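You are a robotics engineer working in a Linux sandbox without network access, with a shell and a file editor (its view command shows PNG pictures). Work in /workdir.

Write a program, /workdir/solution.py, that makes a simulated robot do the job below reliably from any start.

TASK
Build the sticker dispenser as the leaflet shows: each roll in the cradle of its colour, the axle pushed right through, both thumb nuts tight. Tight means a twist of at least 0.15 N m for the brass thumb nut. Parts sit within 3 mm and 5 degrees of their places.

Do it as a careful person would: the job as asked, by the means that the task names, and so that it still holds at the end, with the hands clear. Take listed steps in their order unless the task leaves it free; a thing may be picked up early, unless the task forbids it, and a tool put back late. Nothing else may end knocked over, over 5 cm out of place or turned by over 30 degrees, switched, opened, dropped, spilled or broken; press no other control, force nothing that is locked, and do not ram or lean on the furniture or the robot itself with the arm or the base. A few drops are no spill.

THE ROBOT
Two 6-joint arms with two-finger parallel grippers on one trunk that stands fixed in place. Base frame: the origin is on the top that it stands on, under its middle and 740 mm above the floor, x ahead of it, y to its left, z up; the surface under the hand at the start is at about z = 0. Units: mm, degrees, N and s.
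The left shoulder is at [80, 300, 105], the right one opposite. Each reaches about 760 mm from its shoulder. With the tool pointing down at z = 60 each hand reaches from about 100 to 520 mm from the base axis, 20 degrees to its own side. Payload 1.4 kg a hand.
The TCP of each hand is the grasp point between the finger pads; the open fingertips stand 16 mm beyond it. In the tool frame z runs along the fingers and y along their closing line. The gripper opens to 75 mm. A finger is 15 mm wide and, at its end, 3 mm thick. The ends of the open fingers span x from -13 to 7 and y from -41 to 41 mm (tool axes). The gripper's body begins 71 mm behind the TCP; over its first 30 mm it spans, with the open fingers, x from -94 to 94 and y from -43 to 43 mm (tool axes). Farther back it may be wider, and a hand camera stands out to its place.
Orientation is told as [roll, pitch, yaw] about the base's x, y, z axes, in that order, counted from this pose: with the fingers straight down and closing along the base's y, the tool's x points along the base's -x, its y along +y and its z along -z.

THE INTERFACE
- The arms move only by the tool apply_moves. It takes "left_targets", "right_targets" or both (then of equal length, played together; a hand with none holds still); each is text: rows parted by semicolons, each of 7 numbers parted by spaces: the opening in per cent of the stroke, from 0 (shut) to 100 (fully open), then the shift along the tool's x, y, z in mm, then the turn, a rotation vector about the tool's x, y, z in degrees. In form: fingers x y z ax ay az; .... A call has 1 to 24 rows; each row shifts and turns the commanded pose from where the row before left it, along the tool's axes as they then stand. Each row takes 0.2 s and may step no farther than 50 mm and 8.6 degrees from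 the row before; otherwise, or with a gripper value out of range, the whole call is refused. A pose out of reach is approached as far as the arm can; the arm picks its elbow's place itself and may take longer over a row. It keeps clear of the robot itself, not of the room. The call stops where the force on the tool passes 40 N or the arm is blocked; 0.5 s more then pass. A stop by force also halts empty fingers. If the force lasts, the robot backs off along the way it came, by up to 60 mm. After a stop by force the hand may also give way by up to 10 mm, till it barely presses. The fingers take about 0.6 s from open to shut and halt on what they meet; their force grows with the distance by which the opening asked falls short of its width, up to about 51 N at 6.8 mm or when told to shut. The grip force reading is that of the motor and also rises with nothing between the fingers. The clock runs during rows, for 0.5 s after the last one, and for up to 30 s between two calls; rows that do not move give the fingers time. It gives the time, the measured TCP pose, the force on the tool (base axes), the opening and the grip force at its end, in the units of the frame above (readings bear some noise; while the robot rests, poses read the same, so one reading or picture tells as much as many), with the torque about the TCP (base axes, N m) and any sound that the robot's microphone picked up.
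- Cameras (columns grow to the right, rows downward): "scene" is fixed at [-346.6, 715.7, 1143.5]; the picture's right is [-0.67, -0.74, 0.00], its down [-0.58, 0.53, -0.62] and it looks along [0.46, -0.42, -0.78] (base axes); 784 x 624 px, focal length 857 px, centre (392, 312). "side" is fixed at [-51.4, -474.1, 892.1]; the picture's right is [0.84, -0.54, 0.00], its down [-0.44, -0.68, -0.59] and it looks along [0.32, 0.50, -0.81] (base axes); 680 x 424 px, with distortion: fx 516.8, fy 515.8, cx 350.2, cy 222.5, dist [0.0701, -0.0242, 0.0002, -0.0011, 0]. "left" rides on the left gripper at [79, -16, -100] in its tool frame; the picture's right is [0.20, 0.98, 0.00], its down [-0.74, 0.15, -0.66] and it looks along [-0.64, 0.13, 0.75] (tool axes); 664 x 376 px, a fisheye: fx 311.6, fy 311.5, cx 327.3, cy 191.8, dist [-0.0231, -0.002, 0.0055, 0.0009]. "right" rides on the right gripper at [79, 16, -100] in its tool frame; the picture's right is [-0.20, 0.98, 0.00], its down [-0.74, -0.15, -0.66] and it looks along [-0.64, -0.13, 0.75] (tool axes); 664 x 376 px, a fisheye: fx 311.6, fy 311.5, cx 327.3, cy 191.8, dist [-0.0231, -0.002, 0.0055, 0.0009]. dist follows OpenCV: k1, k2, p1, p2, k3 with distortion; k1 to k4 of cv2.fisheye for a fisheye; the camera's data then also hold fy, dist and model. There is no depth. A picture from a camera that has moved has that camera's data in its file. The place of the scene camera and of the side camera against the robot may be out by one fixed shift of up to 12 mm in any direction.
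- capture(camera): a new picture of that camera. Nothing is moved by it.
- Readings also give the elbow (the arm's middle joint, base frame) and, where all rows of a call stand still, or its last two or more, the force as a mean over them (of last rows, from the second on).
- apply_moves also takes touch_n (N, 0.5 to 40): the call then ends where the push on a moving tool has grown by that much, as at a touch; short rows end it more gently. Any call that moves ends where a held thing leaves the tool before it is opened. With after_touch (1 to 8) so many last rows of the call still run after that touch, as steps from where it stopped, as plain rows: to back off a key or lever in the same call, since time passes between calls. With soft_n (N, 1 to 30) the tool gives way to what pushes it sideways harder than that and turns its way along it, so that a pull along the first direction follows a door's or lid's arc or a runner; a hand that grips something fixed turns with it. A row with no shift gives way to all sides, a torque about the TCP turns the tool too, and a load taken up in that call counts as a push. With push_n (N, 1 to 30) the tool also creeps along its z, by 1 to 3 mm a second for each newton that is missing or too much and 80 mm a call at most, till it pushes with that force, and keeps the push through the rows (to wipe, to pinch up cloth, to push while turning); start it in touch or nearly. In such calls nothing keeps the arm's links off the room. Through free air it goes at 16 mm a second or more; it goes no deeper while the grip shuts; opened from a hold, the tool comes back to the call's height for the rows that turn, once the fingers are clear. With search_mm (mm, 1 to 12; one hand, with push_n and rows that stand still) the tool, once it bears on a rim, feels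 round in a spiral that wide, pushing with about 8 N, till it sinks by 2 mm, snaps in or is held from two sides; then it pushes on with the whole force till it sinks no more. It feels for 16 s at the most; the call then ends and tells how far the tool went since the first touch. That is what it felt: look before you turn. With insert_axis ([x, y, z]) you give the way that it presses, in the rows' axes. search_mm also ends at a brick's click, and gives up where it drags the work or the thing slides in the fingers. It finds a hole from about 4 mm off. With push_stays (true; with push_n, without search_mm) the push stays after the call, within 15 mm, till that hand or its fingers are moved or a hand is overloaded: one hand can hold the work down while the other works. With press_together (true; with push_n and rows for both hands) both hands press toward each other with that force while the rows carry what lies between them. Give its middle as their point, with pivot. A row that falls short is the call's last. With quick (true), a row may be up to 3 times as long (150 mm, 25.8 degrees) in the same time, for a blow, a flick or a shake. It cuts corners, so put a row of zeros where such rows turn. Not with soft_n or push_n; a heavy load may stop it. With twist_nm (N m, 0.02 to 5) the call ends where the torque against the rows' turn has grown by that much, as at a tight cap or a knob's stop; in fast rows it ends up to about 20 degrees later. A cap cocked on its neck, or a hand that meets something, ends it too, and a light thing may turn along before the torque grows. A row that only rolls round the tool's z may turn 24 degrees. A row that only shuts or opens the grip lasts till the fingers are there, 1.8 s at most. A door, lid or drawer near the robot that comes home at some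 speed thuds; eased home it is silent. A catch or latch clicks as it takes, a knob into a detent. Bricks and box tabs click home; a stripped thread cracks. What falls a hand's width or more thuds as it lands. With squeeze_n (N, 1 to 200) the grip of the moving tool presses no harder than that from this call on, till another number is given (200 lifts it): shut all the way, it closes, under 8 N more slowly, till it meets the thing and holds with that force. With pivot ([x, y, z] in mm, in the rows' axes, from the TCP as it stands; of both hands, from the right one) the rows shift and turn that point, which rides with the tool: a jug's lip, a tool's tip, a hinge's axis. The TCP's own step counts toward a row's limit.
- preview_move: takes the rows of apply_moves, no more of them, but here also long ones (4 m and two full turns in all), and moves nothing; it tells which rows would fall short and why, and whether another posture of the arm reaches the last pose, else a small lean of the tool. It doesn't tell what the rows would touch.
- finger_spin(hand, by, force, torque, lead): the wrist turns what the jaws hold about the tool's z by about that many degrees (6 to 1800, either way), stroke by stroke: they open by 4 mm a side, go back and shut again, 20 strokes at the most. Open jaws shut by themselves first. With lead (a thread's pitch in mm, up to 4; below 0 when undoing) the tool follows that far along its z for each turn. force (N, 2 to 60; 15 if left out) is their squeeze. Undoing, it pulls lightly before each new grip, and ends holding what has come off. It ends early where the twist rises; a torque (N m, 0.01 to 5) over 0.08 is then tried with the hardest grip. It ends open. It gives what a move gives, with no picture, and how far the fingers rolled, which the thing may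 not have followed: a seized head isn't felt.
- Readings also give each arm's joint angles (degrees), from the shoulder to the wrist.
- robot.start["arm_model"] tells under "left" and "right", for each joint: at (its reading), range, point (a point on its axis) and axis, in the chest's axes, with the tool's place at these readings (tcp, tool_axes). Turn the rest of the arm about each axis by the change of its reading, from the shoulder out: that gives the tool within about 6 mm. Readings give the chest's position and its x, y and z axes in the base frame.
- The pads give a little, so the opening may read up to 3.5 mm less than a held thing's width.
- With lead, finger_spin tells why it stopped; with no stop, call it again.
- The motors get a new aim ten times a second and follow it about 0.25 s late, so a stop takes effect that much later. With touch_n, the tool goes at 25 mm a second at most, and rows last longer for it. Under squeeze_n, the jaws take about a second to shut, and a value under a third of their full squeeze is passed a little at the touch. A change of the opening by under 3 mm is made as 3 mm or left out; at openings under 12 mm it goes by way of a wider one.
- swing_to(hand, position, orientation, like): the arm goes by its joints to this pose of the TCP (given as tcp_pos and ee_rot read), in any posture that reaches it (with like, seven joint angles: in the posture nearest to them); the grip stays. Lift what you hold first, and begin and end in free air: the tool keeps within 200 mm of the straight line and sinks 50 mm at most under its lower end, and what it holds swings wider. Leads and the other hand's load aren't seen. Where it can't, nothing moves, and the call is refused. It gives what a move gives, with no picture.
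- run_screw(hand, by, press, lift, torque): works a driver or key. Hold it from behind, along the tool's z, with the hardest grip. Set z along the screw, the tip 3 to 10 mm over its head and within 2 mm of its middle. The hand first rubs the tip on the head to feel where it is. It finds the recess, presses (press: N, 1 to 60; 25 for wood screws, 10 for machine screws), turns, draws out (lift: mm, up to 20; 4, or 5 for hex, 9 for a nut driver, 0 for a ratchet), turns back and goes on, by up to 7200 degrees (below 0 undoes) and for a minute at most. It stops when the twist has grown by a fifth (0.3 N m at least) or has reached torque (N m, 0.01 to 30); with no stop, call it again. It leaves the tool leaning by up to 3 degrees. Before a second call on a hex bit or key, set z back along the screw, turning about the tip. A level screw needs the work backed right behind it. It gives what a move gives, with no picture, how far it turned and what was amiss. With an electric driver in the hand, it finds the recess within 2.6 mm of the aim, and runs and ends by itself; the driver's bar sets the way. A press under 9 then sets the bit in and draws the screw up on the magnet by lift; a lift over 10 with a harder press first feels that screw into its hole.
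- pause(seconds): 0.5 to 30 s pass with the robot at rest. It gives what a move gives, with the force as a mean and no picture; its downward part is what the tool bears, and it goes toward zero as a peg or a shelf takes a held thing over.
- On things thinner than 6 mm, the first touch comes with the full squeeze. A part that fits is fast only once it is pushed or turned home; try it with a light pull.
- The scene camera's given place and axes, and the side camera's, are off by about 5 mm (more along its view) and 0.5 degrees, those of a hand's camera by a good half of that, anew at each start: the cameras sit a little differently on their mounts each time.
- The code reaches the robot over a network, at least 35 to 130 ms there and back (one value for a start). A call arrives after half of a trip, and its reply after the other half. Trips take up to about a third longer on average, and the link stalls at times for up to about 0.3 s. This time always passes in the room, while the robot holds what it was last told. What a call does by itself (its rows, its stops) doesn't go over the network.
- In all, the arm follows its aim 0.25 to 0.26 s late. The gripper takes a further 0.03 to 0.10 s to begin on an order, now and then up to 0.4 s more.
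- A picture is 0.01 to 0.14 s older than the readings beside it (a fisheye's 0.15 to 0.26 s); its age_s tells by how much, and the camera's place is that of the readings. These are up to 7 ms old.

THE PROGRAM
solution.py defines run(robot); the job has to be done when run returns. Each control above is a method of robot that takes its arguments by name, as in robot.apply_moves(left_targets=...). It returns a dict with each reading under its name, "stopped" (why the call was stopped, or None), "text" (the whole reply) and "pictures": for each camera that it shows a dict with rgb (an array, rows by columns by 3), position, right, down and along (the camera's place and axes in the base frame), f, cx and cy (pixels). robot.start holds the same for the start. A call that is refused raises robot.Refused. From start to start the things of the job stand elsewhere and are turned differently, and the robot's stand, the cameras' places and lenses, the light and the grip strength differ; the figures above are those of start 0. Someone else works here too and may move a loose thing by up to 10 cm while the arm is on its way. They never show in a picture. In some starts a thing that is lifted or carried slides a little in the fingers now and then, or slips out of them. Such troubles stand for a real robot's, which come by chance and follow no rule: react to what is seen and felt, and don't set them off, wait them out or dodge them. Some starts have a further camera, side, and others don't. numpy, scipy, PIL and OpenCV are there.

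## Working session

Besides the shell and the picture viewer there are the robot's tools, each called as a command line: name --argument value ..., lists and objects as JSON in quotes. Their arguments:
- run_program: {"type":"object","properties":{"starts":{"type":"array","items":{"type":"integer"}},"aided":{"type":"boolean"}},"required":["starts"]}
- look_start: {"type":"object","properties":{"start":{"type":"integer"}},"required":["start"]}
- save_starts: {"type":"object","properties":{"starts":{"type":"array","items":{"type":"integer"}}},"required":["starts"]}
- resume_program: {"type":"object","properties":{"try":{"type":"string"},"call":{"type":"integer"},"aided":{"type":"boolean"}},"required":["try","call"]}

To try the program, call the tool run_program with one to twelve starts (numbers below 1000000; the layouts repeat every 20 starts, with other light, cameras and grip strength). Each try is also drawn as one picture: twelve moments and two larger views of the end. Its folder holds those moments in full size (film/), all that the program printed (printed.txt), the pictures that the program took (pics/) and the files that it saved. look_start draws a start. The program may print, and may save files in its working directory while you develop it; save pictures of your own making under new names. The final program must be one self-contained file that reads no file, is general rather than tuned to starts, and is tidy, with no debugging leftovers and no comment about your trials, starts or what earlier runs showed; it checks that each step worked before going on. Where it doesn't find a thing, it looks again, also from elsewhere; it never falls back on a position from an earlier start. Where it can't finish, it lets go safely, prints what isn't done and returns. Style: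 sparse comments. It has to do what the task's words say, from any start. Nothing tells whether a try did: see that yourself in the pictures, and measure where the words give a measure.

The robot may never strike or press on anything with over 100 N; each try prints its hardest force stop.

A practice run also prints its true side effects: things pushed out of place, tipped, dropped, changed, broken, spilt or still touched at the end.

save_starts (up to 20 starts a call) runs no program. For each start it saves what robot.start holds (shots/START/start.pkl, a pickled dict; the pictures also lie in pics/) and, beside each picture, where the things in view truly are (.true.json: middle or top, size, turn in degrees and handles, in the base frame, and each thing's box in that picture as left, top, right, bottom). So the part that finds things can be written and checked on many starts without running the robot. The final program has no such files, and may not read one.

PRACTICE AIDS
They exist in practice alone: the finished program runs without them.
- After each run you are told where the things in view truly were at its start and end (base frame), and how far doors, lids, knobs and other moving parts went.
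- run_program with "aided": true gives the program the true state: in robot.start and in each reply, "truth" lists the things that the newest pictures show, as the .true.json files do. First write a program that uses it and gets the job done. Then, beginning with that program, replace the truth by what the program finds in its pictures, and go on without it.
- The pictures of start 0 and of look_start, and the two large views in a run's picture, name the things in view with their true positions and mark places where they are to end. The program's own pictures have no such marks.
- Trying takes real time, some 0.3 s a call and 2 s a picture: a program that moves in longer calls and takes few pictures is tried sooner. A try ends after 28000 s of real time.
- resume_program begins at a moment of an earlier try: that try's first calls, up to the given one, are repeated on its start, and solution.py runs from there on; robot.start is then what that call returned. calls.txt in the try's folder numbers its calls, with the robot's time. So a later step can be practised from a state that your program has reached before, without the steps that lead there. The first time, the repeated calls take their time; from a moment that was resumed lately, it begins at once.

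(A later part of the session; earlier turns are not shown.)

```bash
cd /workdir && ls && wc -l src/*.py && cat mk.sh && cat src/a_geom.py src/b_vision.py
```

```text
dev
mk.sh
pics
runs
shots
solution.py
src
start0
v
   89 src/a_geom.py
  290 src/b_vision.py
   61 src/c_kin.py
  109 src/d_models.py
   85 src/e_belief.py
  163 src/f_arm.py
   98 src/g_parts.py
   77 src/h_find.py
  293 src/i_scene.py
   91 src/j_plan.py
  191 src/k_hands.py
  317 src/l_job.py
  138 src/z_dev.py
 2002 total
#!/bin/bash
# mk.sh final | mk.sh [SKIP tuple]
cd /workdir
if [ "$1" = final ]; then cat src/[a-y]_*.py > solution.py; else cat src/[a-z]_*.py > solution.py
  [ -n "$1" ] && sed -i "s/^SKIP = ()/SKIP = $1/" solution.py; fi
python -m pyflakes solution.py 2>/dev/null | head; python -c "import ast;ast.parse(open('solution.py').read())"; wc -l solution.py; date
import contextlib
import copy
import heapq
import itertools

import cv2
import numpy as np
from scipy.spatial import ConvexHull
from scipy.spatial.transform import Rotation

X, Y, Z = np.eye(3)


# ---------------------------------------------------------------- geometry

def turn(vector):
    return Rotation.from_rotvec(np.radians(vector)).as_matrix()


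def turn_of(R):
    return np.degrees(Rotation.from_matrix(R).as_rotvec())


def pose(p=(0, 0, 0), R=np.eye(3)):
    T = np.eye(4)
    T[:3, :3], T[:3, 3] = R, p
    return T


def inv(T):
    return pose(-T[:3, :3].T @ T[:3, 3], T[:3, :3].T)


def act(T, points):
    return np.asarray(points, float) @ T[:3, :3].T + T[:3, 3]


def shifted(T, by):
    return pose(by) @ T


def nudge(step):
    return pose(step[:3], turn(step[3:]))


def gap(A, B):
    """Shift and turn that lead from pose A to pose B, in the outer frame."""
    return np.r_[B[:3, 3] - A[:3, 3], turn_of(B[:3, :3] @ A[:3, :3].T)]


def moved(T, step):
    return pose(T[:3, 3] + step[:3], turn(step[3:]) @ T[:3, :3])


def norm(v):
    return np.linalg.norm(v, axis=-1)


def unit(v):
    return v / (norm(v)[..., None] + 1e-12)


def angle(a, b):
    return np.degrees(np.arccos(np.clip(unit(np.asarray(a)) @ unit(np.asarray(b)), -1, 1)))


def poses_of(points, rotations):
    points, rotations = np.asarray(points, float), np.asarray(rotations, float)
    T = np.tile(np.eye(4), np.broadcast_shapes(points.shape[:-1], rotations.shape[:-2]) + (1, 1))
    T[..., :3, :3], T[..., :3, 3] = rotations, points
    return T


def box(xs, ys, zs):
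    return np.array(list(itertools.product(xs, ys, zs)), float)


def prism(outline_xz, ys):
    return np.array([(x, y, z) for y in ys for x, z in outline_xz], float)


def ring(centre, axis, radius, n=32):
    a = np.arange(n) * 2 * np.pi / n
    u = unit(np.cross(axis, Z if abs(axis[2]) < 0.9 else X))
    return np.asarray(centre) + radius * (np.outer(np.cos(a), u) + np.outer(np.sin(a), np.cross(axis, u)))


def lathe(centre, axis, profile, n=32):
    return np.vstack([ring(np.asarray(centre) + h * axis, axis, r, n) for h, r in profile])


# ---------------------------------------------------------------- seeing

DARK, VIVID, PLAIN, LIGHT = range(4)
TINTS = {'purple': (277, 16, 0.28), 'yellow': (47, 6, 0.55), 'green': (126, 18, 0.3), 'blue': (219, 10, 0.45),
         'red': (2, 7, 0.55), 'orange': (25, 5.5, 0.62), 'brass': (41, 6, 0.66)}


class Shape:
    """Convex solids and hole rims in one frame, with sample points along their edges."""

    def __init__(self):
        self.solids = []
        self.faces = []
        self.corners = np.zeros((0, 3))
        self.rows = []
        self.painted = np.zeros((0, 6))

    def solid(self, corners, look=None, spacing=2.5, creases=False, hides=True):
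        hull = ConvexHull(corners)
        normals = hull.equations[:, :3]
        if hides:
            planes = hull.equations[np.unique(hull.equations.round(4), axis=0, return_index=True)[1]]
            middle = (corners.min(0) + corners.max(0)) / 2
            self.solids.append((planes, middle, norm(corners - middle).max()))
            self.faces.append(corners[hull.simplices])
        for face, others in enumerate(hull.neighbors if look is not None else ()):
            for k, other in enumerate(others):
                bend = normals[face] @ normals[other]
                if other > face and bend < 0.9995:
                    i, j = np.delete(hull.simplices[face], k)
                    self._edge(corners, i, j, normals[face], normals[other], look, spacing, creases and bend < 0.8)
        self.corners = np.vstack([self.corners, corners])
        return self

    def rim(self, corners, facing, look):
        for i in range(len(corners)):
            inward = 0.02 * unit(corners.mean(0) - corners[i])
            self._edge(corners, i, (i + 1) % len(corners), facing + inward, inward - facing, look, 99, None)
        self.corners = np.vstack([self.corners, corners])
        return self

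    def paint(self, points, normals):
        self.painted = np.vstack([self.painted, np.hstack([points, unit(normals + 0 * points)])])
        return self

    def _edge(self, corners, i, j, n1, n2, look, spacing, crease):
        count = max(1, round(norm(corners[i] - corners[j]) / spacing))
        first = len(self.corners)
        for t in (np.arange(count) + 0.5) / count:
            self.rows.append((first + i, first + j, t, look, 2 if crease is None else crease, *n1, *n2))

    def done(self):
        rows = np.array(self.rows, float).reshape(-1, 11)
        a, b = self.corners[rows[:, 0].astype(int)], self.corners[rows[:, 1].astype(int)]
        self.points, self.tangents = a + rows[:, 2:3] * (b - a), unit(b - a)
        self.look, self.mode = rows[:, 3].astype(int), rows[:, 4].astype(int)
        self.n1, self.n2 = rows[:, 5:8], rows[:, 8:]
        return self

    def skin(self, *spacings):
        """Points spread over the solids' surfaces."""
        found = []
        for faces, spacing in zip(self.faces, itertools.cycle(spacings)):
            points = [faces.reshape(-1, 3)]
            for a, b, c in faces:
                n = int(max(norm(a - b), norm(b - c), norm(c - a)) / spacing * 1.5) + 1
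                u, v = np.nonzero(np.add.outer(np.arange(n + 1), np.arange(n + 1)) <= n)
                points.append(a + np.outer(u / n, b - a) + np.outer(v / n, c - a))
            points = np.vstack(points)
            found.append(points[np.unique(np.floor(points / spacing), axis=0, return_index=True)[1]])
        return np.vstack(found)

    def hides(self, eye, points, margin=0.0):
        """Which points cannot be seen from the eye, with every solid grown by the margin."""
        rays = points - eye
        lengths = norm(rays)
        hidden = np.zeros(len(points), bool)
        for planes, middle, radius in self.solids if len(points) else ():
            along = np.clip(rays @ (middle - eye) / lengths ** 2, 0, 1)
            near = np.flatnonzero(~hidden & (norm(eye + along[:, None] * rays - middle) < radius + 2 * abs(margin)))
            if len(near):
                slope = rays[near] @ planes[:, :3].T + 1e-9
                t = -(planes[:, :3] @ eye + planes[:, 3] - margin) / slope
                enter = np.where(slope < 0, t, 0).max(1)
                hidden[near] = enter < np.minimum(np.where(slope > 0, t, 1).min(1), 1)
        return hidden


class View:
    """A picture with its lens, its camera's pose T and the solids that stand in its way."""

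    def __init__(self, picture):
        self.lens = {k: v for k, v in picture.items() if k != 'rgb'}
        axes = np.array([picture['right'], picture['down'], picture['along']], float).T
        self.T = pose(picture['position'], Rotation.from_matrix(axes).as_matrix())
        self.rgb = cv2.GaussianBlur(picture['rgb'].astype(np.float32), (0, 0), 0.7)
        self.focal = np.array([picture['f'], picture.get('fy', picture['f'])])
        self.middle = np.array([picture['cx'], picture['cy']]) - 0.5
        self.fisheye = picture.get('model') == 'fisheye'
        self.blockers = []
        self.balance = np.ones(3)
        self.tints, self.gradients, self.open = {}, {}, {}

    def slopes(self, blur):
        """The gradients of brightness and of vividness."""
        if blur not in self.gradients:
            soft = cv2.GaussianBlur(self.rgb, (0, 0), blur)
            soft = np.dstack([soft.mean(2), np.ptp(soft, axis=2)])
            self.gradients[blur] = np.dstack([*np.gradient(soft, axis=(1, 0))]).astype(np.float32) * 2.5 * blur
        return self.gradients[blur]

    def tint(self, colour):
        """How much each pixel looks like the colour, from 0 to 1."""
        if colour not in self.tints:
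            hue, sat, value = cv2.split(cv2.cvtColor((self.rgb * self.balance).astype(np.float32), cv2.COLOR_RGB2HSV))
            middle, spread, least = TINTS[colour]
            off = abs((hue - middle + 180) % 360 - 180)
            self.tints[colour] = (np.clip(2 - off / spread, 0, 1) * np.clip((sat - least) / 0.12, 0, 1)
                                  * np.clip((value - 15) / 15, 0, 1)).astype(np.float32)
        return self.tints[colour]

    def _bent(self, theta):
        return theta * np.polyval([*self.lens['dist'][::-1], 1], theta ** 2)

    def pixels(self, points):
        p = act(inv(self.T), points)
        if self.fisheye:
            r = np.hypot(p[..., :1], p[..., 1:2]) + 1e-9
            xy = p[..., :2] / r * self._bent(np.minimum(np.arctan2(r, p[..., 2:]), 1.5))
        else:
            xy = np.clip(p[..., :2] / np.maximum(p[..., 2:], 1), -1.2, 1.2)
            if 'dist' in self.lens:
                r2 = (xy ** 2).sum(-1, keepdims=True)
                xy = xy * (1 + self.lens['dist'][0] * r2 + self.lens['dist'][1] * r2 ** 2)
        return xy * self.focal + self.middle

    def rays(self, pixels):
        xy = (np.asarray(pixels, float) - self.middle) / self.focal
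        r = norm(xy)[..., None] + 1e-9
        theta = r if self.fisheye else np.arctan(r)
        for _ in range(4 if self.fisheye else 0):
            theta = theta + r - self._bent(theta)
        return np.concatenate([xy / r * np.sin(theta), np.cos(theta)], -1) @ self.T[:3, :3].T

    def on_level(self, pixels, z):
        rays = self.rays(pixels)
        return self.T[:3, 3] + rays * (z - self.T[2, 3]) / np.minimum(rays[..., 2:], -1e-3)

    def inside(self, pixels, border=3):
        ok = ((pixels >= border) & (pixels <= np.array(self.rgb.shape[1::-1]) - 1 - border)).all(-1)
        return ok & (norm(pixels - self.middle) < 325 - border) if self.fisheye else ok

    def shows(self, points, skip=None):
        ok = self.inside(self.pixels(points))
        for shape, T, margin in self.blockers:
            if shape is not skip:
                back = inv(T)
                ok[ok] = ~shape.hides(act(back, self.T[:3, 3]), act(back, points[ok]), margin)
        return ok

    def colours(self, pixels, image=None):
        flat = pixels.reshape(-1, 2).astype(np.float32)
        padded = np.vstack([flat, np.zeros((-len(flat) % 512 or 512, 2), np.float32)]).reshape(-1, 512, 2)
        image = self.rgb if image is None else image
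        found = cv2.remap(image, padded, None, cv2.INTER_LINEAR, borderMode=cv2.BORDER_REPLICATE)
        return found.reshape(padded.size // 2, -1)[:len(flat)].reshape(pixels.shape[:-1] + image.shape[2:])

    def outline(self, shape, T):
        """Indices of the shape's edge points that should show, and their kind of contrast."""
        eye = act(inv(T), self.T[:3, 3])
        sight = unit(eye - shape.points)
        f1, f2 = (sight * shape.n1).sum(1), (sight * shape.n2).sum(1)
        contour = np.where(shape.mode == 2, f1 > 0.2, f1 * f2 < 0)
        index = np.flatnonzero(contour | ((shape.mode == 1) & (f1 > 0.1) & (f2 > 0.1)))
        index = index[self.shows(act(T, shape.points[index]), shape)]
        index = index[~shape.hides(eye, shape.points[index] + 0.3 * sight[index], -0.15)]
        return index, np.where(contour[index], shape.look[index], PLAIN)

    def edge_frames(self, shape, T, index):
        """Pixels of edge points and the picture's directions that point outward there."""
        points, tangents = act(T, shape.points[index]), shape.tangents[index] @ T[:3, :3].T
        across = unit(np.cross(tangents, points - self.T[:3, 3]))
        across *= np.sign((across * ((shape.n1 + shape.n2)[index] @ T[:3, :3].T)).sum(1) + 1e-9)[:, None]
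        uv = self.pixels(points)
        normals = unit(self.pixels(points + 0.2 * tangents) - uv) @ [[0, 1], [-1, 0]]
        return uv, normals * np.sign(((self.pixels(points + 0.2 * across) - uv) * normals).sum(1) + 1e-12)[:, None]

    def contrast(self, uv, normals, look, reach):
        """How much like the expected edge the picture is, at whole pixels across each edge point."""
        across = np.arange(-reach - 1, reach + 2)[None, :, None, None] * normals[:, None, None]
        along = np.array([-1.5, 0, 1.5])[None, None, :, None] * (normals @ [[0, 1], [-1, 0]])[:, None, None]
        rgb = self.colours(uv[:, None, None] + across + along).mean(2)
        rise = rgb[:, 2:] - rgb[:, :-2]
        vivid = np.ptp(rgb, axis=2)
        kinds = [rise.mean(2), vivid[:, :-2] - vivid[:, 2:], norm(rise) / 1.7, -rise.mean(2)]
        return np.maximum(np.choose(look[:, None], kinds), 0)

    def matches(self, shape, T, index, look, reach):
        """For each edge point the picture's nearest fitting edge: pixel, direction and weight."""
        uv, normals = self.edge_frames(shape, T, index)
        c = self.contrast(uv, normals, look, reach + 1)
        before, here, after = c[:, :-2], c[:, 1:-1], c[:, 2:]
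        offsets = np.arange(-reach, reach + 1)
        merit = np.sqrt(here) * ((here >= before) & (here > after)) * np.exp(-(offsets / reach) ** 2)
        k = merit.argmax(1)
        before, here, after, merit = (a[np.arange(len(k)), k] for a in (before, here, after, merit))
        offset = offsets[k] + (after - before) / (2 * np.maximum(2 * here - before - after, 1e-3))
        weight = (merit > 0) * np.clip((here - 3) / 15, 0, 1)
        return uv + np.clip(offset, -reach - 1, reach + 1)[:, None] * normals, normals, weight


class Fit:
    def __init__(self, T, share, count, spread):
        self.T, self.share, self.count, self.spread = T, share, count, spread


def align(views, shape, T, sigma, frame=None, reaches=(6, 4, 2, 2), start=None):
    """The pose near T at which the shape's edges lie on those of the views.

    sigma holds the expected errors (mm, degrees) along and about the axes of the frame.
    """
    frame = T if frame is None else frame
    local = inv(frame) @ T
    sigma = np.asarray(sigma, float)
    prior = np.linalg.inv(sigma) if sigma.ndim == 2 else np.diag(sigma ** -2)
    x = np.zeros(6) if start is None else gap(np.eye(4), inv(frame) @ start @ inv(local))
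    for reach in reaches:
        now = frame @ nudge(x) @ local
        found = []
        for view in views:
            index, look = view.outline(shape, now)
            found.append((view, shape.points[index], *view.matches(shape, now, index, look, reach)))

        def misses(x):
            now = frame @ nudge(x) @ local
            return np.concatenate([((v.pixels(act(now, p)) - uv) * n).sum(1) for v, p, uv, n, _ in found])

        weight = np.concatenate([f[4] for f in found])
        miss = misses(x)
        J = np.array([(misses(x + 0.01 * e) - miss) / 0.01 for e in np.eye(6)]).T
        for scale in (0.6, 0.4, 0.3, 0.3):
            w = weight / (1 + (miss / (scale * reach)) ** 2) ** 2 / 2
            H = J.T @ (J * w[:, None]) + prior
            step = -np.linalg.solve(H, J.T @ (w * miss) + prior @ x)
            x, miss = x + step, miss + J @ step
    hits = (weight * (abs(miss) < 1)).sum()
    return Fit(frame @ nudge(x) @ local, hits / max(len(miss), 1), hits, np.linalg.inv(H))


def placed(poses, points):
    return points @ poses[:, :3, :3].transpose(0, 2, 1) + poses[:, None, :3, 3]


def search(views, shape, poses, blur=1.5, most=250):
    """Rates poses that lie near the first one by the edges that the views show under them."""
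    total, count = np.zeros(len(poses)), 0
    for view in views:
        index, look = view.outline(shape, poses[0])
        keep = np.linspace(0, len(index) - 1, min(most, len(index))).astype(int)
        index, look = index[keep], look[keep]
        normals = view.edge_frames(shape, poses[0], index)[1]
        uv = view.pixels(placed(poses, shape.points[index]))
        g = view.colours(uv, view.slopes(blur))
        light, vivid = (g[..., :2] * normals[:, :1] + g[..., 2:] * normals[:, 1:]).transpose(2, 0, 1)
        c = np.maximum(np.choose(look[None], [light, -vivid, np.hypot(light, vivid) / 2, -light]), 0)
        total += (c / (c + 20) * view.inside(uv)).sum(1)
        count += len(index)
    return total / (count + 15)


def coloured(views, shape, poses, colour):
    """Rates poses that lie near the first one by how much of the painted surface shows the colour."""
    total, count = np.zeros(len(poses)), 0
    points, normals = shape.painted[:, :3], shape.painted[:, 3:]
    for view in views:
        facing = (unit(act(inv(poses[0]), view.T[:3, 3]) - points) * normals).sum(1)
        keep = np.flatnonzero(facing > 0.2)
        keep = keep[view.shows(act(poses[0], points[keep]), shape)]
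        total += view.colours(view.pixels(placed(poses, points[keep])), view.tint(colour)) @ facing[keep]
        count += facing[keep].sum()
    return total / (count + 2)


def around(T, frame, spans, steps):
    """T and a grid of poses about it, along and about the axes of the frame."""
    axes = [np.arange(-(s // d), s // d + 1) * d if s else [0] for s, d in zip(spans, steps)]
    grid = np.array([(0,) * 6, *itertools.product(*axes)], float)
    return frame @ poses_of(grid[:, :3], turn(grid[:, 3:])) @ inv(frame) @ T
```

```bash
cd /workdir && cat src/c_kin.py src/d_models.py src/e_belief.py
```

```text
# ---------------------------------------------------------------- the arms' kinematics

DOWN = np.diag([-1.0, 1.0, -1.0])
FOOT = {'left': np.array([60.0, 300.0, 105.0]), 'right': np.array([60.0, -300.0, 105.0])}
LINKS = np.array([(0, 0, 0), (20, 0, 0), (0, 0, 264), (-60, 0, 245), (0, 0, 74), (0, 0, 0)], float)
AXES = np.array([Z, Y, Y, Y, -X, -Z])
TIP = np.array([44.0, 0.0, 166.3])
LOWEST = np.array([-148, -88, 29, -88, -88, -118])
HIGHEST = np.array([148, 118, 175, 88, 88, 118])
HAND_BALLS = np.array([(-38, 0, -59, 86), (79, 20, -118, 37), (79, -20, -118, 37), (-7, 31, -11, 39), (-7, -31, -11, 39)], float)


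def attitude(roll, pitch, yaw):
    return Rotation.from_euler('xyz', [roll, pitch, yaw], degrees=True).as_matrix() @ DOWN


def chain(side, q):
    """The frames of the six joints and of the tool."""
    frames, T = [], pose(FOOT[side])
    for link, R in zip(LINKS, turn(AXES * np.asarray(q)[:, None])):
        T = T @ pose(link, R)
        frames.append(T)
    return np.array(frames + [T @ pose(TIP)])


def joints(side, T):
    """Joint angles for one or many tool poses."""
    R = T[..., :3, :3]
    w = T[..., :3, 3] - R @ TIP - FOOT[side]
    swing = np.arctan2(w[..., 1], w[..., 0])
    c, s = np.cos(swing)[..., None], np.sin(swing)[..., None]
    out, across, up = c * R[..., 0, :] + s * R[..., 1, :], c * R[..., 1, :] - s * R[..., 0, :], R[..., 2, :]
    pitch = np.arctan2(out[..., 2], -up[..., 2])
    r, h = np.hypot(w[..., 0], w[..., 1]) - LINKS[1, 0] - LINKS[4, 2] * np.sin(pitch), w[..., 2] + LINKS[4, 2] * np.cos(pitch)
    upper, fore, span = norm(LINKS[2]), norm(LINKS[3]), np.hypot(r, h)
    shoulder = np.arctan2(r, h) - np.arccos(np.clip((upper ** 2 + span ** 2 - fore ** 2) / (2 * upper * span), -1, 1))
    elbow = np.arctan2(r - upper * np.sin(shoulder), h - upper * np.cos(shoulder)) - shoulder - np.arctan2(*LINKS[3, ::2])
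    hinge = -np.cos(pitch)[..., None] * out - np.sin(pitch)[..., None] * up
    return np.degrees(np.stack([swing, shoulder, elbow, np.pi - pitch - shoulder - elbow,
                                np.arcsin(np.clip(across[..., 2], -1, 1)), np.arctan2(hinge[..., 1], hinge[..., 0])], -1))


def spare(q):
    return np.minimum(q - LOWEST, HIGHEST - q).min(-1)


def off_segment(points, a, b):
    along = np.clip((points - a) @ (b - a) / ((b - a) @ (b - a)), 0, 1)
    return norm(points - a - along[..., None] * (b - a))


def own_room(side, q):
    """How far the hand stays from where the robot refuses to go for fear of meeting itself."""
    frames = chain(side, q)
    balls = act(frames[-1], HAND_BALLS[:, :3])
    from_feet = balls - np.array(list(FOOT.values()))[:, None] * (1, 1, 0)
    rooms = np.vstack([off_segment(balls, *frames[1:3, :3, 3]) - 27, off_segment(from_feet, 0 * Z, 91 * Z) - 34,
                       norm(np.maximum(abs(from_feet + 15 * X) - (30, 96, 48), 0))])
    return (rooms - HAND_BALLS[:, 3]).min()


# ---------------------------------------------------------------- shapes
# Places are in the kit's frame: origin under the middle of the cradles, y along the axle, z up from the table.

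BOARD_TOP, SLOT_FLOOR, WEDGE_TOP, AXLE_LEVEL, SHOULDER_TOP, STUD_TOP = 12.0, 22.0, 37.0, 57.5, 37.8, 51.8
BOARD_X, BOARD_Y = (-139.5, 178.5), (-439.5, 439.5)
SLOTS = 33.0 * np.arange(-3, 4)
CRADLES = dict(zip(('orange', 'red', 'blue', 'green', 'yellow', 'purple'), 33.0 * (np.arange(6) - 2.5)))
STUDS = np.array([(-62.0, -114.0), (-62.0, 114.0)])
RACK = [np.array([60.0, 176.0 + 39 * k, 36.0]) for k in range(7)]
AXLE_REST, BAR_REST = (130.0, 0.0, 27.5), (-80.0, 295.0, 26.6)
PEGS = [(-100.0, -260.0), (-100.0, -340.0)]
CHOCKS = list(itertools.product((-15.0, 95.0), (-215.0, -300.0, -385.0)))
KNUCKLE = -10.4


def mirrored(outline, middle=0.0):
    return [[(middle + s * x, z) for x, z in outline] for s in (1, -1)]


def build_kit():
    kit = Shape()
    kit.solid(box(BOARD_X, BOARD_Y, (BOARD_TOP - 0.3, BOARD_TOP)), PLAIN, 6, hides=False)
    kit.solid(box((-75.6, 49.5), (-129.6, 129.6), (BOARD_TOP, 21.6)), DARK, 2)
    kit.solid(box((-46, 46), (-113, 113), (19, 29.6)))
    for y in CRADLES.values():
        for outline in mirrored([(9.8, 29.85), (25.9, 30.1), (25.9, 36.9), (19.4, 36.8)]):
            kit.solid(prism(outline, (y - 11, y + 11)), VIVID, 2)
    for x, y in STUDS:
        kit.solid(lathe((x, y, 0), Z, [(21.6, 7), (SHOULDER_TOP, 7)], 24), PLAIN, 1.5, True)
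        kit.solid(lathe((x, y, 0), Z, [(SHOULDER_TOP - 1, 3), (49.6, 3), (STUD_TOP, 2)], 16), PLAIN, 1)
    for x, y in CHOCKS:
        for outline in mirrored([(10, 12), (25.5, 12), (25.5, 19.3), (19.4, 18.5)], x):
            kit.solid(prism(outline, (y - 10.8, y + 10.8)), VIVID, 3)
    for x in (35, 85):
        kit.solid(box((x - 4.8, x + 4.8), (162, 424), (BOARD_TOP, 22)), VIVID, 3)
    for y in (-60, 80):
        for outline in mirrored([(0, 12), (16, 12), (16, 29.2), (5.3, 29.2), (0, 22)], 130):
            kit.solid(prism(outline, (y - 4.85, y + 4.85)), VIVID, 2)
    for y in (220, 370):
        kit.solid(box((-99.6, -60.4), (y - 4.5, y + 4.5), (BOARD_TOP, 24.2)), VIVID, 2)
    return kit.done()


def build_surroundings():
    """The table and the board, both a little low so that fingers may skim them; pegs, leaflet, tray, wall and shelves."""
    room = Shape().solid(box((-900, 900), (-1200, 1200), (-50, -3))).solid(box(BOARD_X, BOARD_Y, (-3, BOARD_TOP - 3)))
    for x, y in PEGS:
        room.solid(lathe((x, y, 0), Z, [(BOARD_TOP - 3, 2.3), (20, 2.3)], 8))
    room.solid(prism([(183, 0), (235, 290), (330, 290), (330, 0)], (-225, 225)))
    room.solid(box((-900, 900), (-790, -690), (0, 1200))).solid(box((400, 900), (-690, 700), (0, 1200)))
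    return room.solid(box((-185, 200), (-680, -463), (0, 62))).done()


def build_plate():
    outline = sum(mirrored([(38, -24), (40, -20.6), (40, -8.3), (16, 24)]), [])
    plate = Shape().solid(prism(outline, (-1.5, 1.5)), PLAIN, 2, True)
    for s in (1, -1):
        plate.rim(ring((0, 1.5 * s, 11.5), Y, 4.9, 16), s * Y, PLAIN)
        for x, z, facing in ((16, 24, (0.45, 0, 0.9)), (40, -8.3, (0.95, 0, 0.3))):
            plate.rim(np.linspace((s * x, -0.7, z), (s * x, 0.7, z), 6), np.multiply(facing, (s, 1, 1)), PLAIN)
    return plate.done()


def build_roll():
    roll = Shape().solid(lathe((0, 0, 0), Y, [(-11, 27.85), (11, 27.85)], 48), PLAIN, 3, True)
    for s in (1, -1):
        roll.rim(ring((0, 11 * s, 0), Y, 12.7, 20), s * Y, PLAIN)
        roll.paint(lathe((0, 11 * s, 0), Y, [(0, 17), (0, 24)], 16), s * Y)
    return roll.paint(ring((0, 0, 0), Y, 27.85), ring((0, 0, 0), Y, 1)).done()


def build_axle():
    axle = Shape().solid(lathe((0, 0, 0), Y, [(-103, 3.85), (116.5, 3.85), (123, 1.6)], 16), PLAIN, 2)
    axle.solid(lathe((0, 0, 0), Y, [(-122.3, 9.8), (-101.6, 9.8)], 32), VIVID, 1.5)
    for y in (-118, -112, -106):
        axle.paint(ring((0, y, 0), Y, 9.8, 20), ring((0, 0, 0), Y, 1, 20))
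    return axle.done()


def build_bar():
    bar = Shape().solid(box((-10, 10), (-126, 126), (-2.3, 2.3)), PLAIN, 2.5, True)
    for y, s in itertools.product((-114, 114), (1, -1)):
        bar.rim(ring((0, y, 2.3 * s), Z, 3.55, 20), s * Z, PLAIN)
    return bar.done()


def build_nut():
    nut = Shape().solid(lathe((0, 0, 0), Z, [(-6, 11), (6, 11)], 40), PLAIN, 1.5, True)
    for s in (1, -1):
        nut.rim(ring((0, 0, 6 * s), Z, 3, 12), s * Z, PLAIN)
        nut.paint(lathe((0, 0, 6 * s), Z, [(0, 6), (0, 9)], 12), s * Z)
    return nut.paint(ring((0, 0, 0), Z, 11, 24), ring((0, 0, 0), Z, 1, 24)).done()


def build_finger(way, near):
    """A finger whose pad lies in y = 0; the one on the camera's side has a thicker root."""
    tip = [(6.2, 0, 15.3), (-4.6, 0, 15.3), (6.2, 2.9, 15.3), (-4.6, 2, 15.3), (-18.5, 0.3, 1.4)]
    middle = [(6, 0.6, KNUCKLE), (-27.5, 0.6, KNUCKLE), (6, 7.5, KNUCKLE), (-27.5, 5, KNUCKLE)]
    root = [(8.9, 3.8, -56), (-69, 3.8, -56), (8.9, 26.2, -62) if near else (8.9, 21.6, -53.4), (-69, 15, -56)]
    finger = Shape().solid(np.array(tip + middle) * [1, way, 1], DARK, 1).solid(np.array(middle + root) * [1, way, 1], DARK, 1.5)
    return finger.solid(box((-60, 10), (2 * way, 24 * way), (-75, -60 if near else -55))).done()


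KIT, ROOM = build_kit(), build_surroundings()
PALM = Shape().solid(box((-94, 10), (-46, 46), (-101, -68))).solid(lathe((-44, 0, 0), Z, [(-190, 36), (-101, 36)], 10)).done()
CAMERA_BODY = Shape().solid(prism([(0, -101), (0, -125), (80, -135), (104, -108), (88, -86), (55, -90)], (-40, 40))).done()
PLATE, ROLL, AXLE, BAR, NUT = build_plate(), build_roll(), build_axle(), build_bar(), build_nut()


# ---------------------------------------------------------------- where the hands truly are

class Belief:
    """A Kalman filter that turns joint readings into true tool poses in the kit's frame.

    Its state is the kit's shift and turn and, for each arm, joint offsets, sag under load,
    the seat of the foot, the seat of the tool and the play left in each joint.
    """
    OFFSET, SAG, SEAT, TOOL, PLAY = slice(0, 6), slice(6, 10), slice(10, 16), slice(16, 22), slice(22, 28)
    SPREAD = np.array([1.5, 1.5, 2, 2.5, 2.5, 2.5, 0.1, 0.2, 0.4, 0.4, 5, 5, 3, 0.6, 0.6, 0.3,
                       1.2, 1.2, 1.5, 0.25, 0.25, 0.1, 0.17, 0.07, 0.07, 0.1, 0.14, 0.1])
    PICTURE_NOISE = np.diag(np.array([0.2, 0.2, 0.3, 0.06, 0.06, 0.06]) ** 2)

    def __init__(self):
        self.kit = pose((305, 55, 0))
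        self.index = {'left': 3 + np.arange(28), 'right': 31 + np.arange(28)}
        self.x = np.zeros(59)
        self.P = np.diag(np.r_[25, 25, 3, self.SPREAD, self.SPREAD] ** 2)

    @staticmethod
    def loads(q):
        """Rough gravity torques on the four middle joints (N m)."""
        a = np.radians(q)
        upper, fore, hand = a[..., 1], a[..., 1] + a[..., 2] - 0.24, a[..., 1:4].sum(-1)
        x, y = 0.5 * np.cos(a[..., 5]), -0.5 * np.sin(a[..., 5])
        y, z = y * np.cos(a[..., 4]) + 0.55 * np.sin(a[..., 4]), 1 + 0.55 * np.cos(a[..., 4]) - y * np.sin(a[..., 4])
        wrist = x * np.cos(hand) + z * np.sin(hand)
        elbow = wrist + 4.7 * (np.sin(fore) - 1)
        return np.stack([elbow + 7.8 * np.sin(upper), elbow, wrist, y * np.cos(hand)], -1)

    def base(self, x=None):
        """The robot's base frame, seen from the kit."""
        x = self.x if x is None else x
        return inv(self.kit @ pose((x[0], x[1], 0), turn(Z * x[2])))

    def _errors(self, side, q, x):
        own = x[self.index[side]]
        bend = np.zeros(np.shape(q)) + own[self.OFFSET] + own[self.PLAY]
        bend[..., 1:5] += own[self.SAG] * self.loads(q)
        return self.base(x) @ pose(FOOT[side]) @ nudge(own[self.SEAT]) @ pose(-FOOT[side]), bend, nudge(own[self.TOOL])

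    def frames(self, side, q, x=None):
        stand, bend, tool = self._errors(side, q, self.x if x is None else x)
        frames = stand @ chain(side, q + bend)
        frames[-1] = frames[-1] @ tool
        return frames

    def readings(self, side, T):
        """The joint readings at which the tool truly stands at T, and the degrees to spare."""
        stand, _, tool = self._errors(side, np.zeros(6), self.x)
        true = joints(side, inv(stand) @ T @ inv(tool))
        q = true - self._errors(side, true, self.x)[1]
        return q, spare(q)

    def drift(self, side, travel):
        play = self.index[side][self.PLAY]
        kept = np.exp(-travel / np.array([0.5, 4, 4, 4, 3, 3]))
        self.x[play] *= kept
        self.P[play] *= kept[:, None]
        self.P[:, play] *= kept
        self.P[play, play] += self.SPREAD[self.PLAY] ** 2 * (1 - kept ** 2)

    def loosen(self, side, share):
        self.P[self.index[side], self.index[side]] += share * self.SPREAD ** 2

    def doubt(self, side, q):
        """How the tool's pose, in its own axes, hangs on the state, and its covariance."""
        back = inv(self.frames(side, q)[-1])
        C = np.zeros((6, len(self.x)))
        for k in (0, 1, 2, *self.index[side]):
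            x = self.x.copy()
            x[k] += 0.01
            C[:, k] = gap(np.eye(4), back @ self.frames(side, q, x)[-1]) / 0.01
        return C, C @ self.P @ C.T + self.PICTURE_NOISE

    def learn(self, side, q, T, spread):
        C, before = self.doubt(side, q)
        gain = self.P @ C.T @ np.linalg.inv(before)
        start = self.x
        for _ in range(2):
            error = gap(np.eye(4), inv(self.frames(side, q)[-1]) @ T)
            self.x = start + gain @ (error + C @ (self.x - start))
        self.P = self.P - gain @ (before - spread) @ gain.T
```

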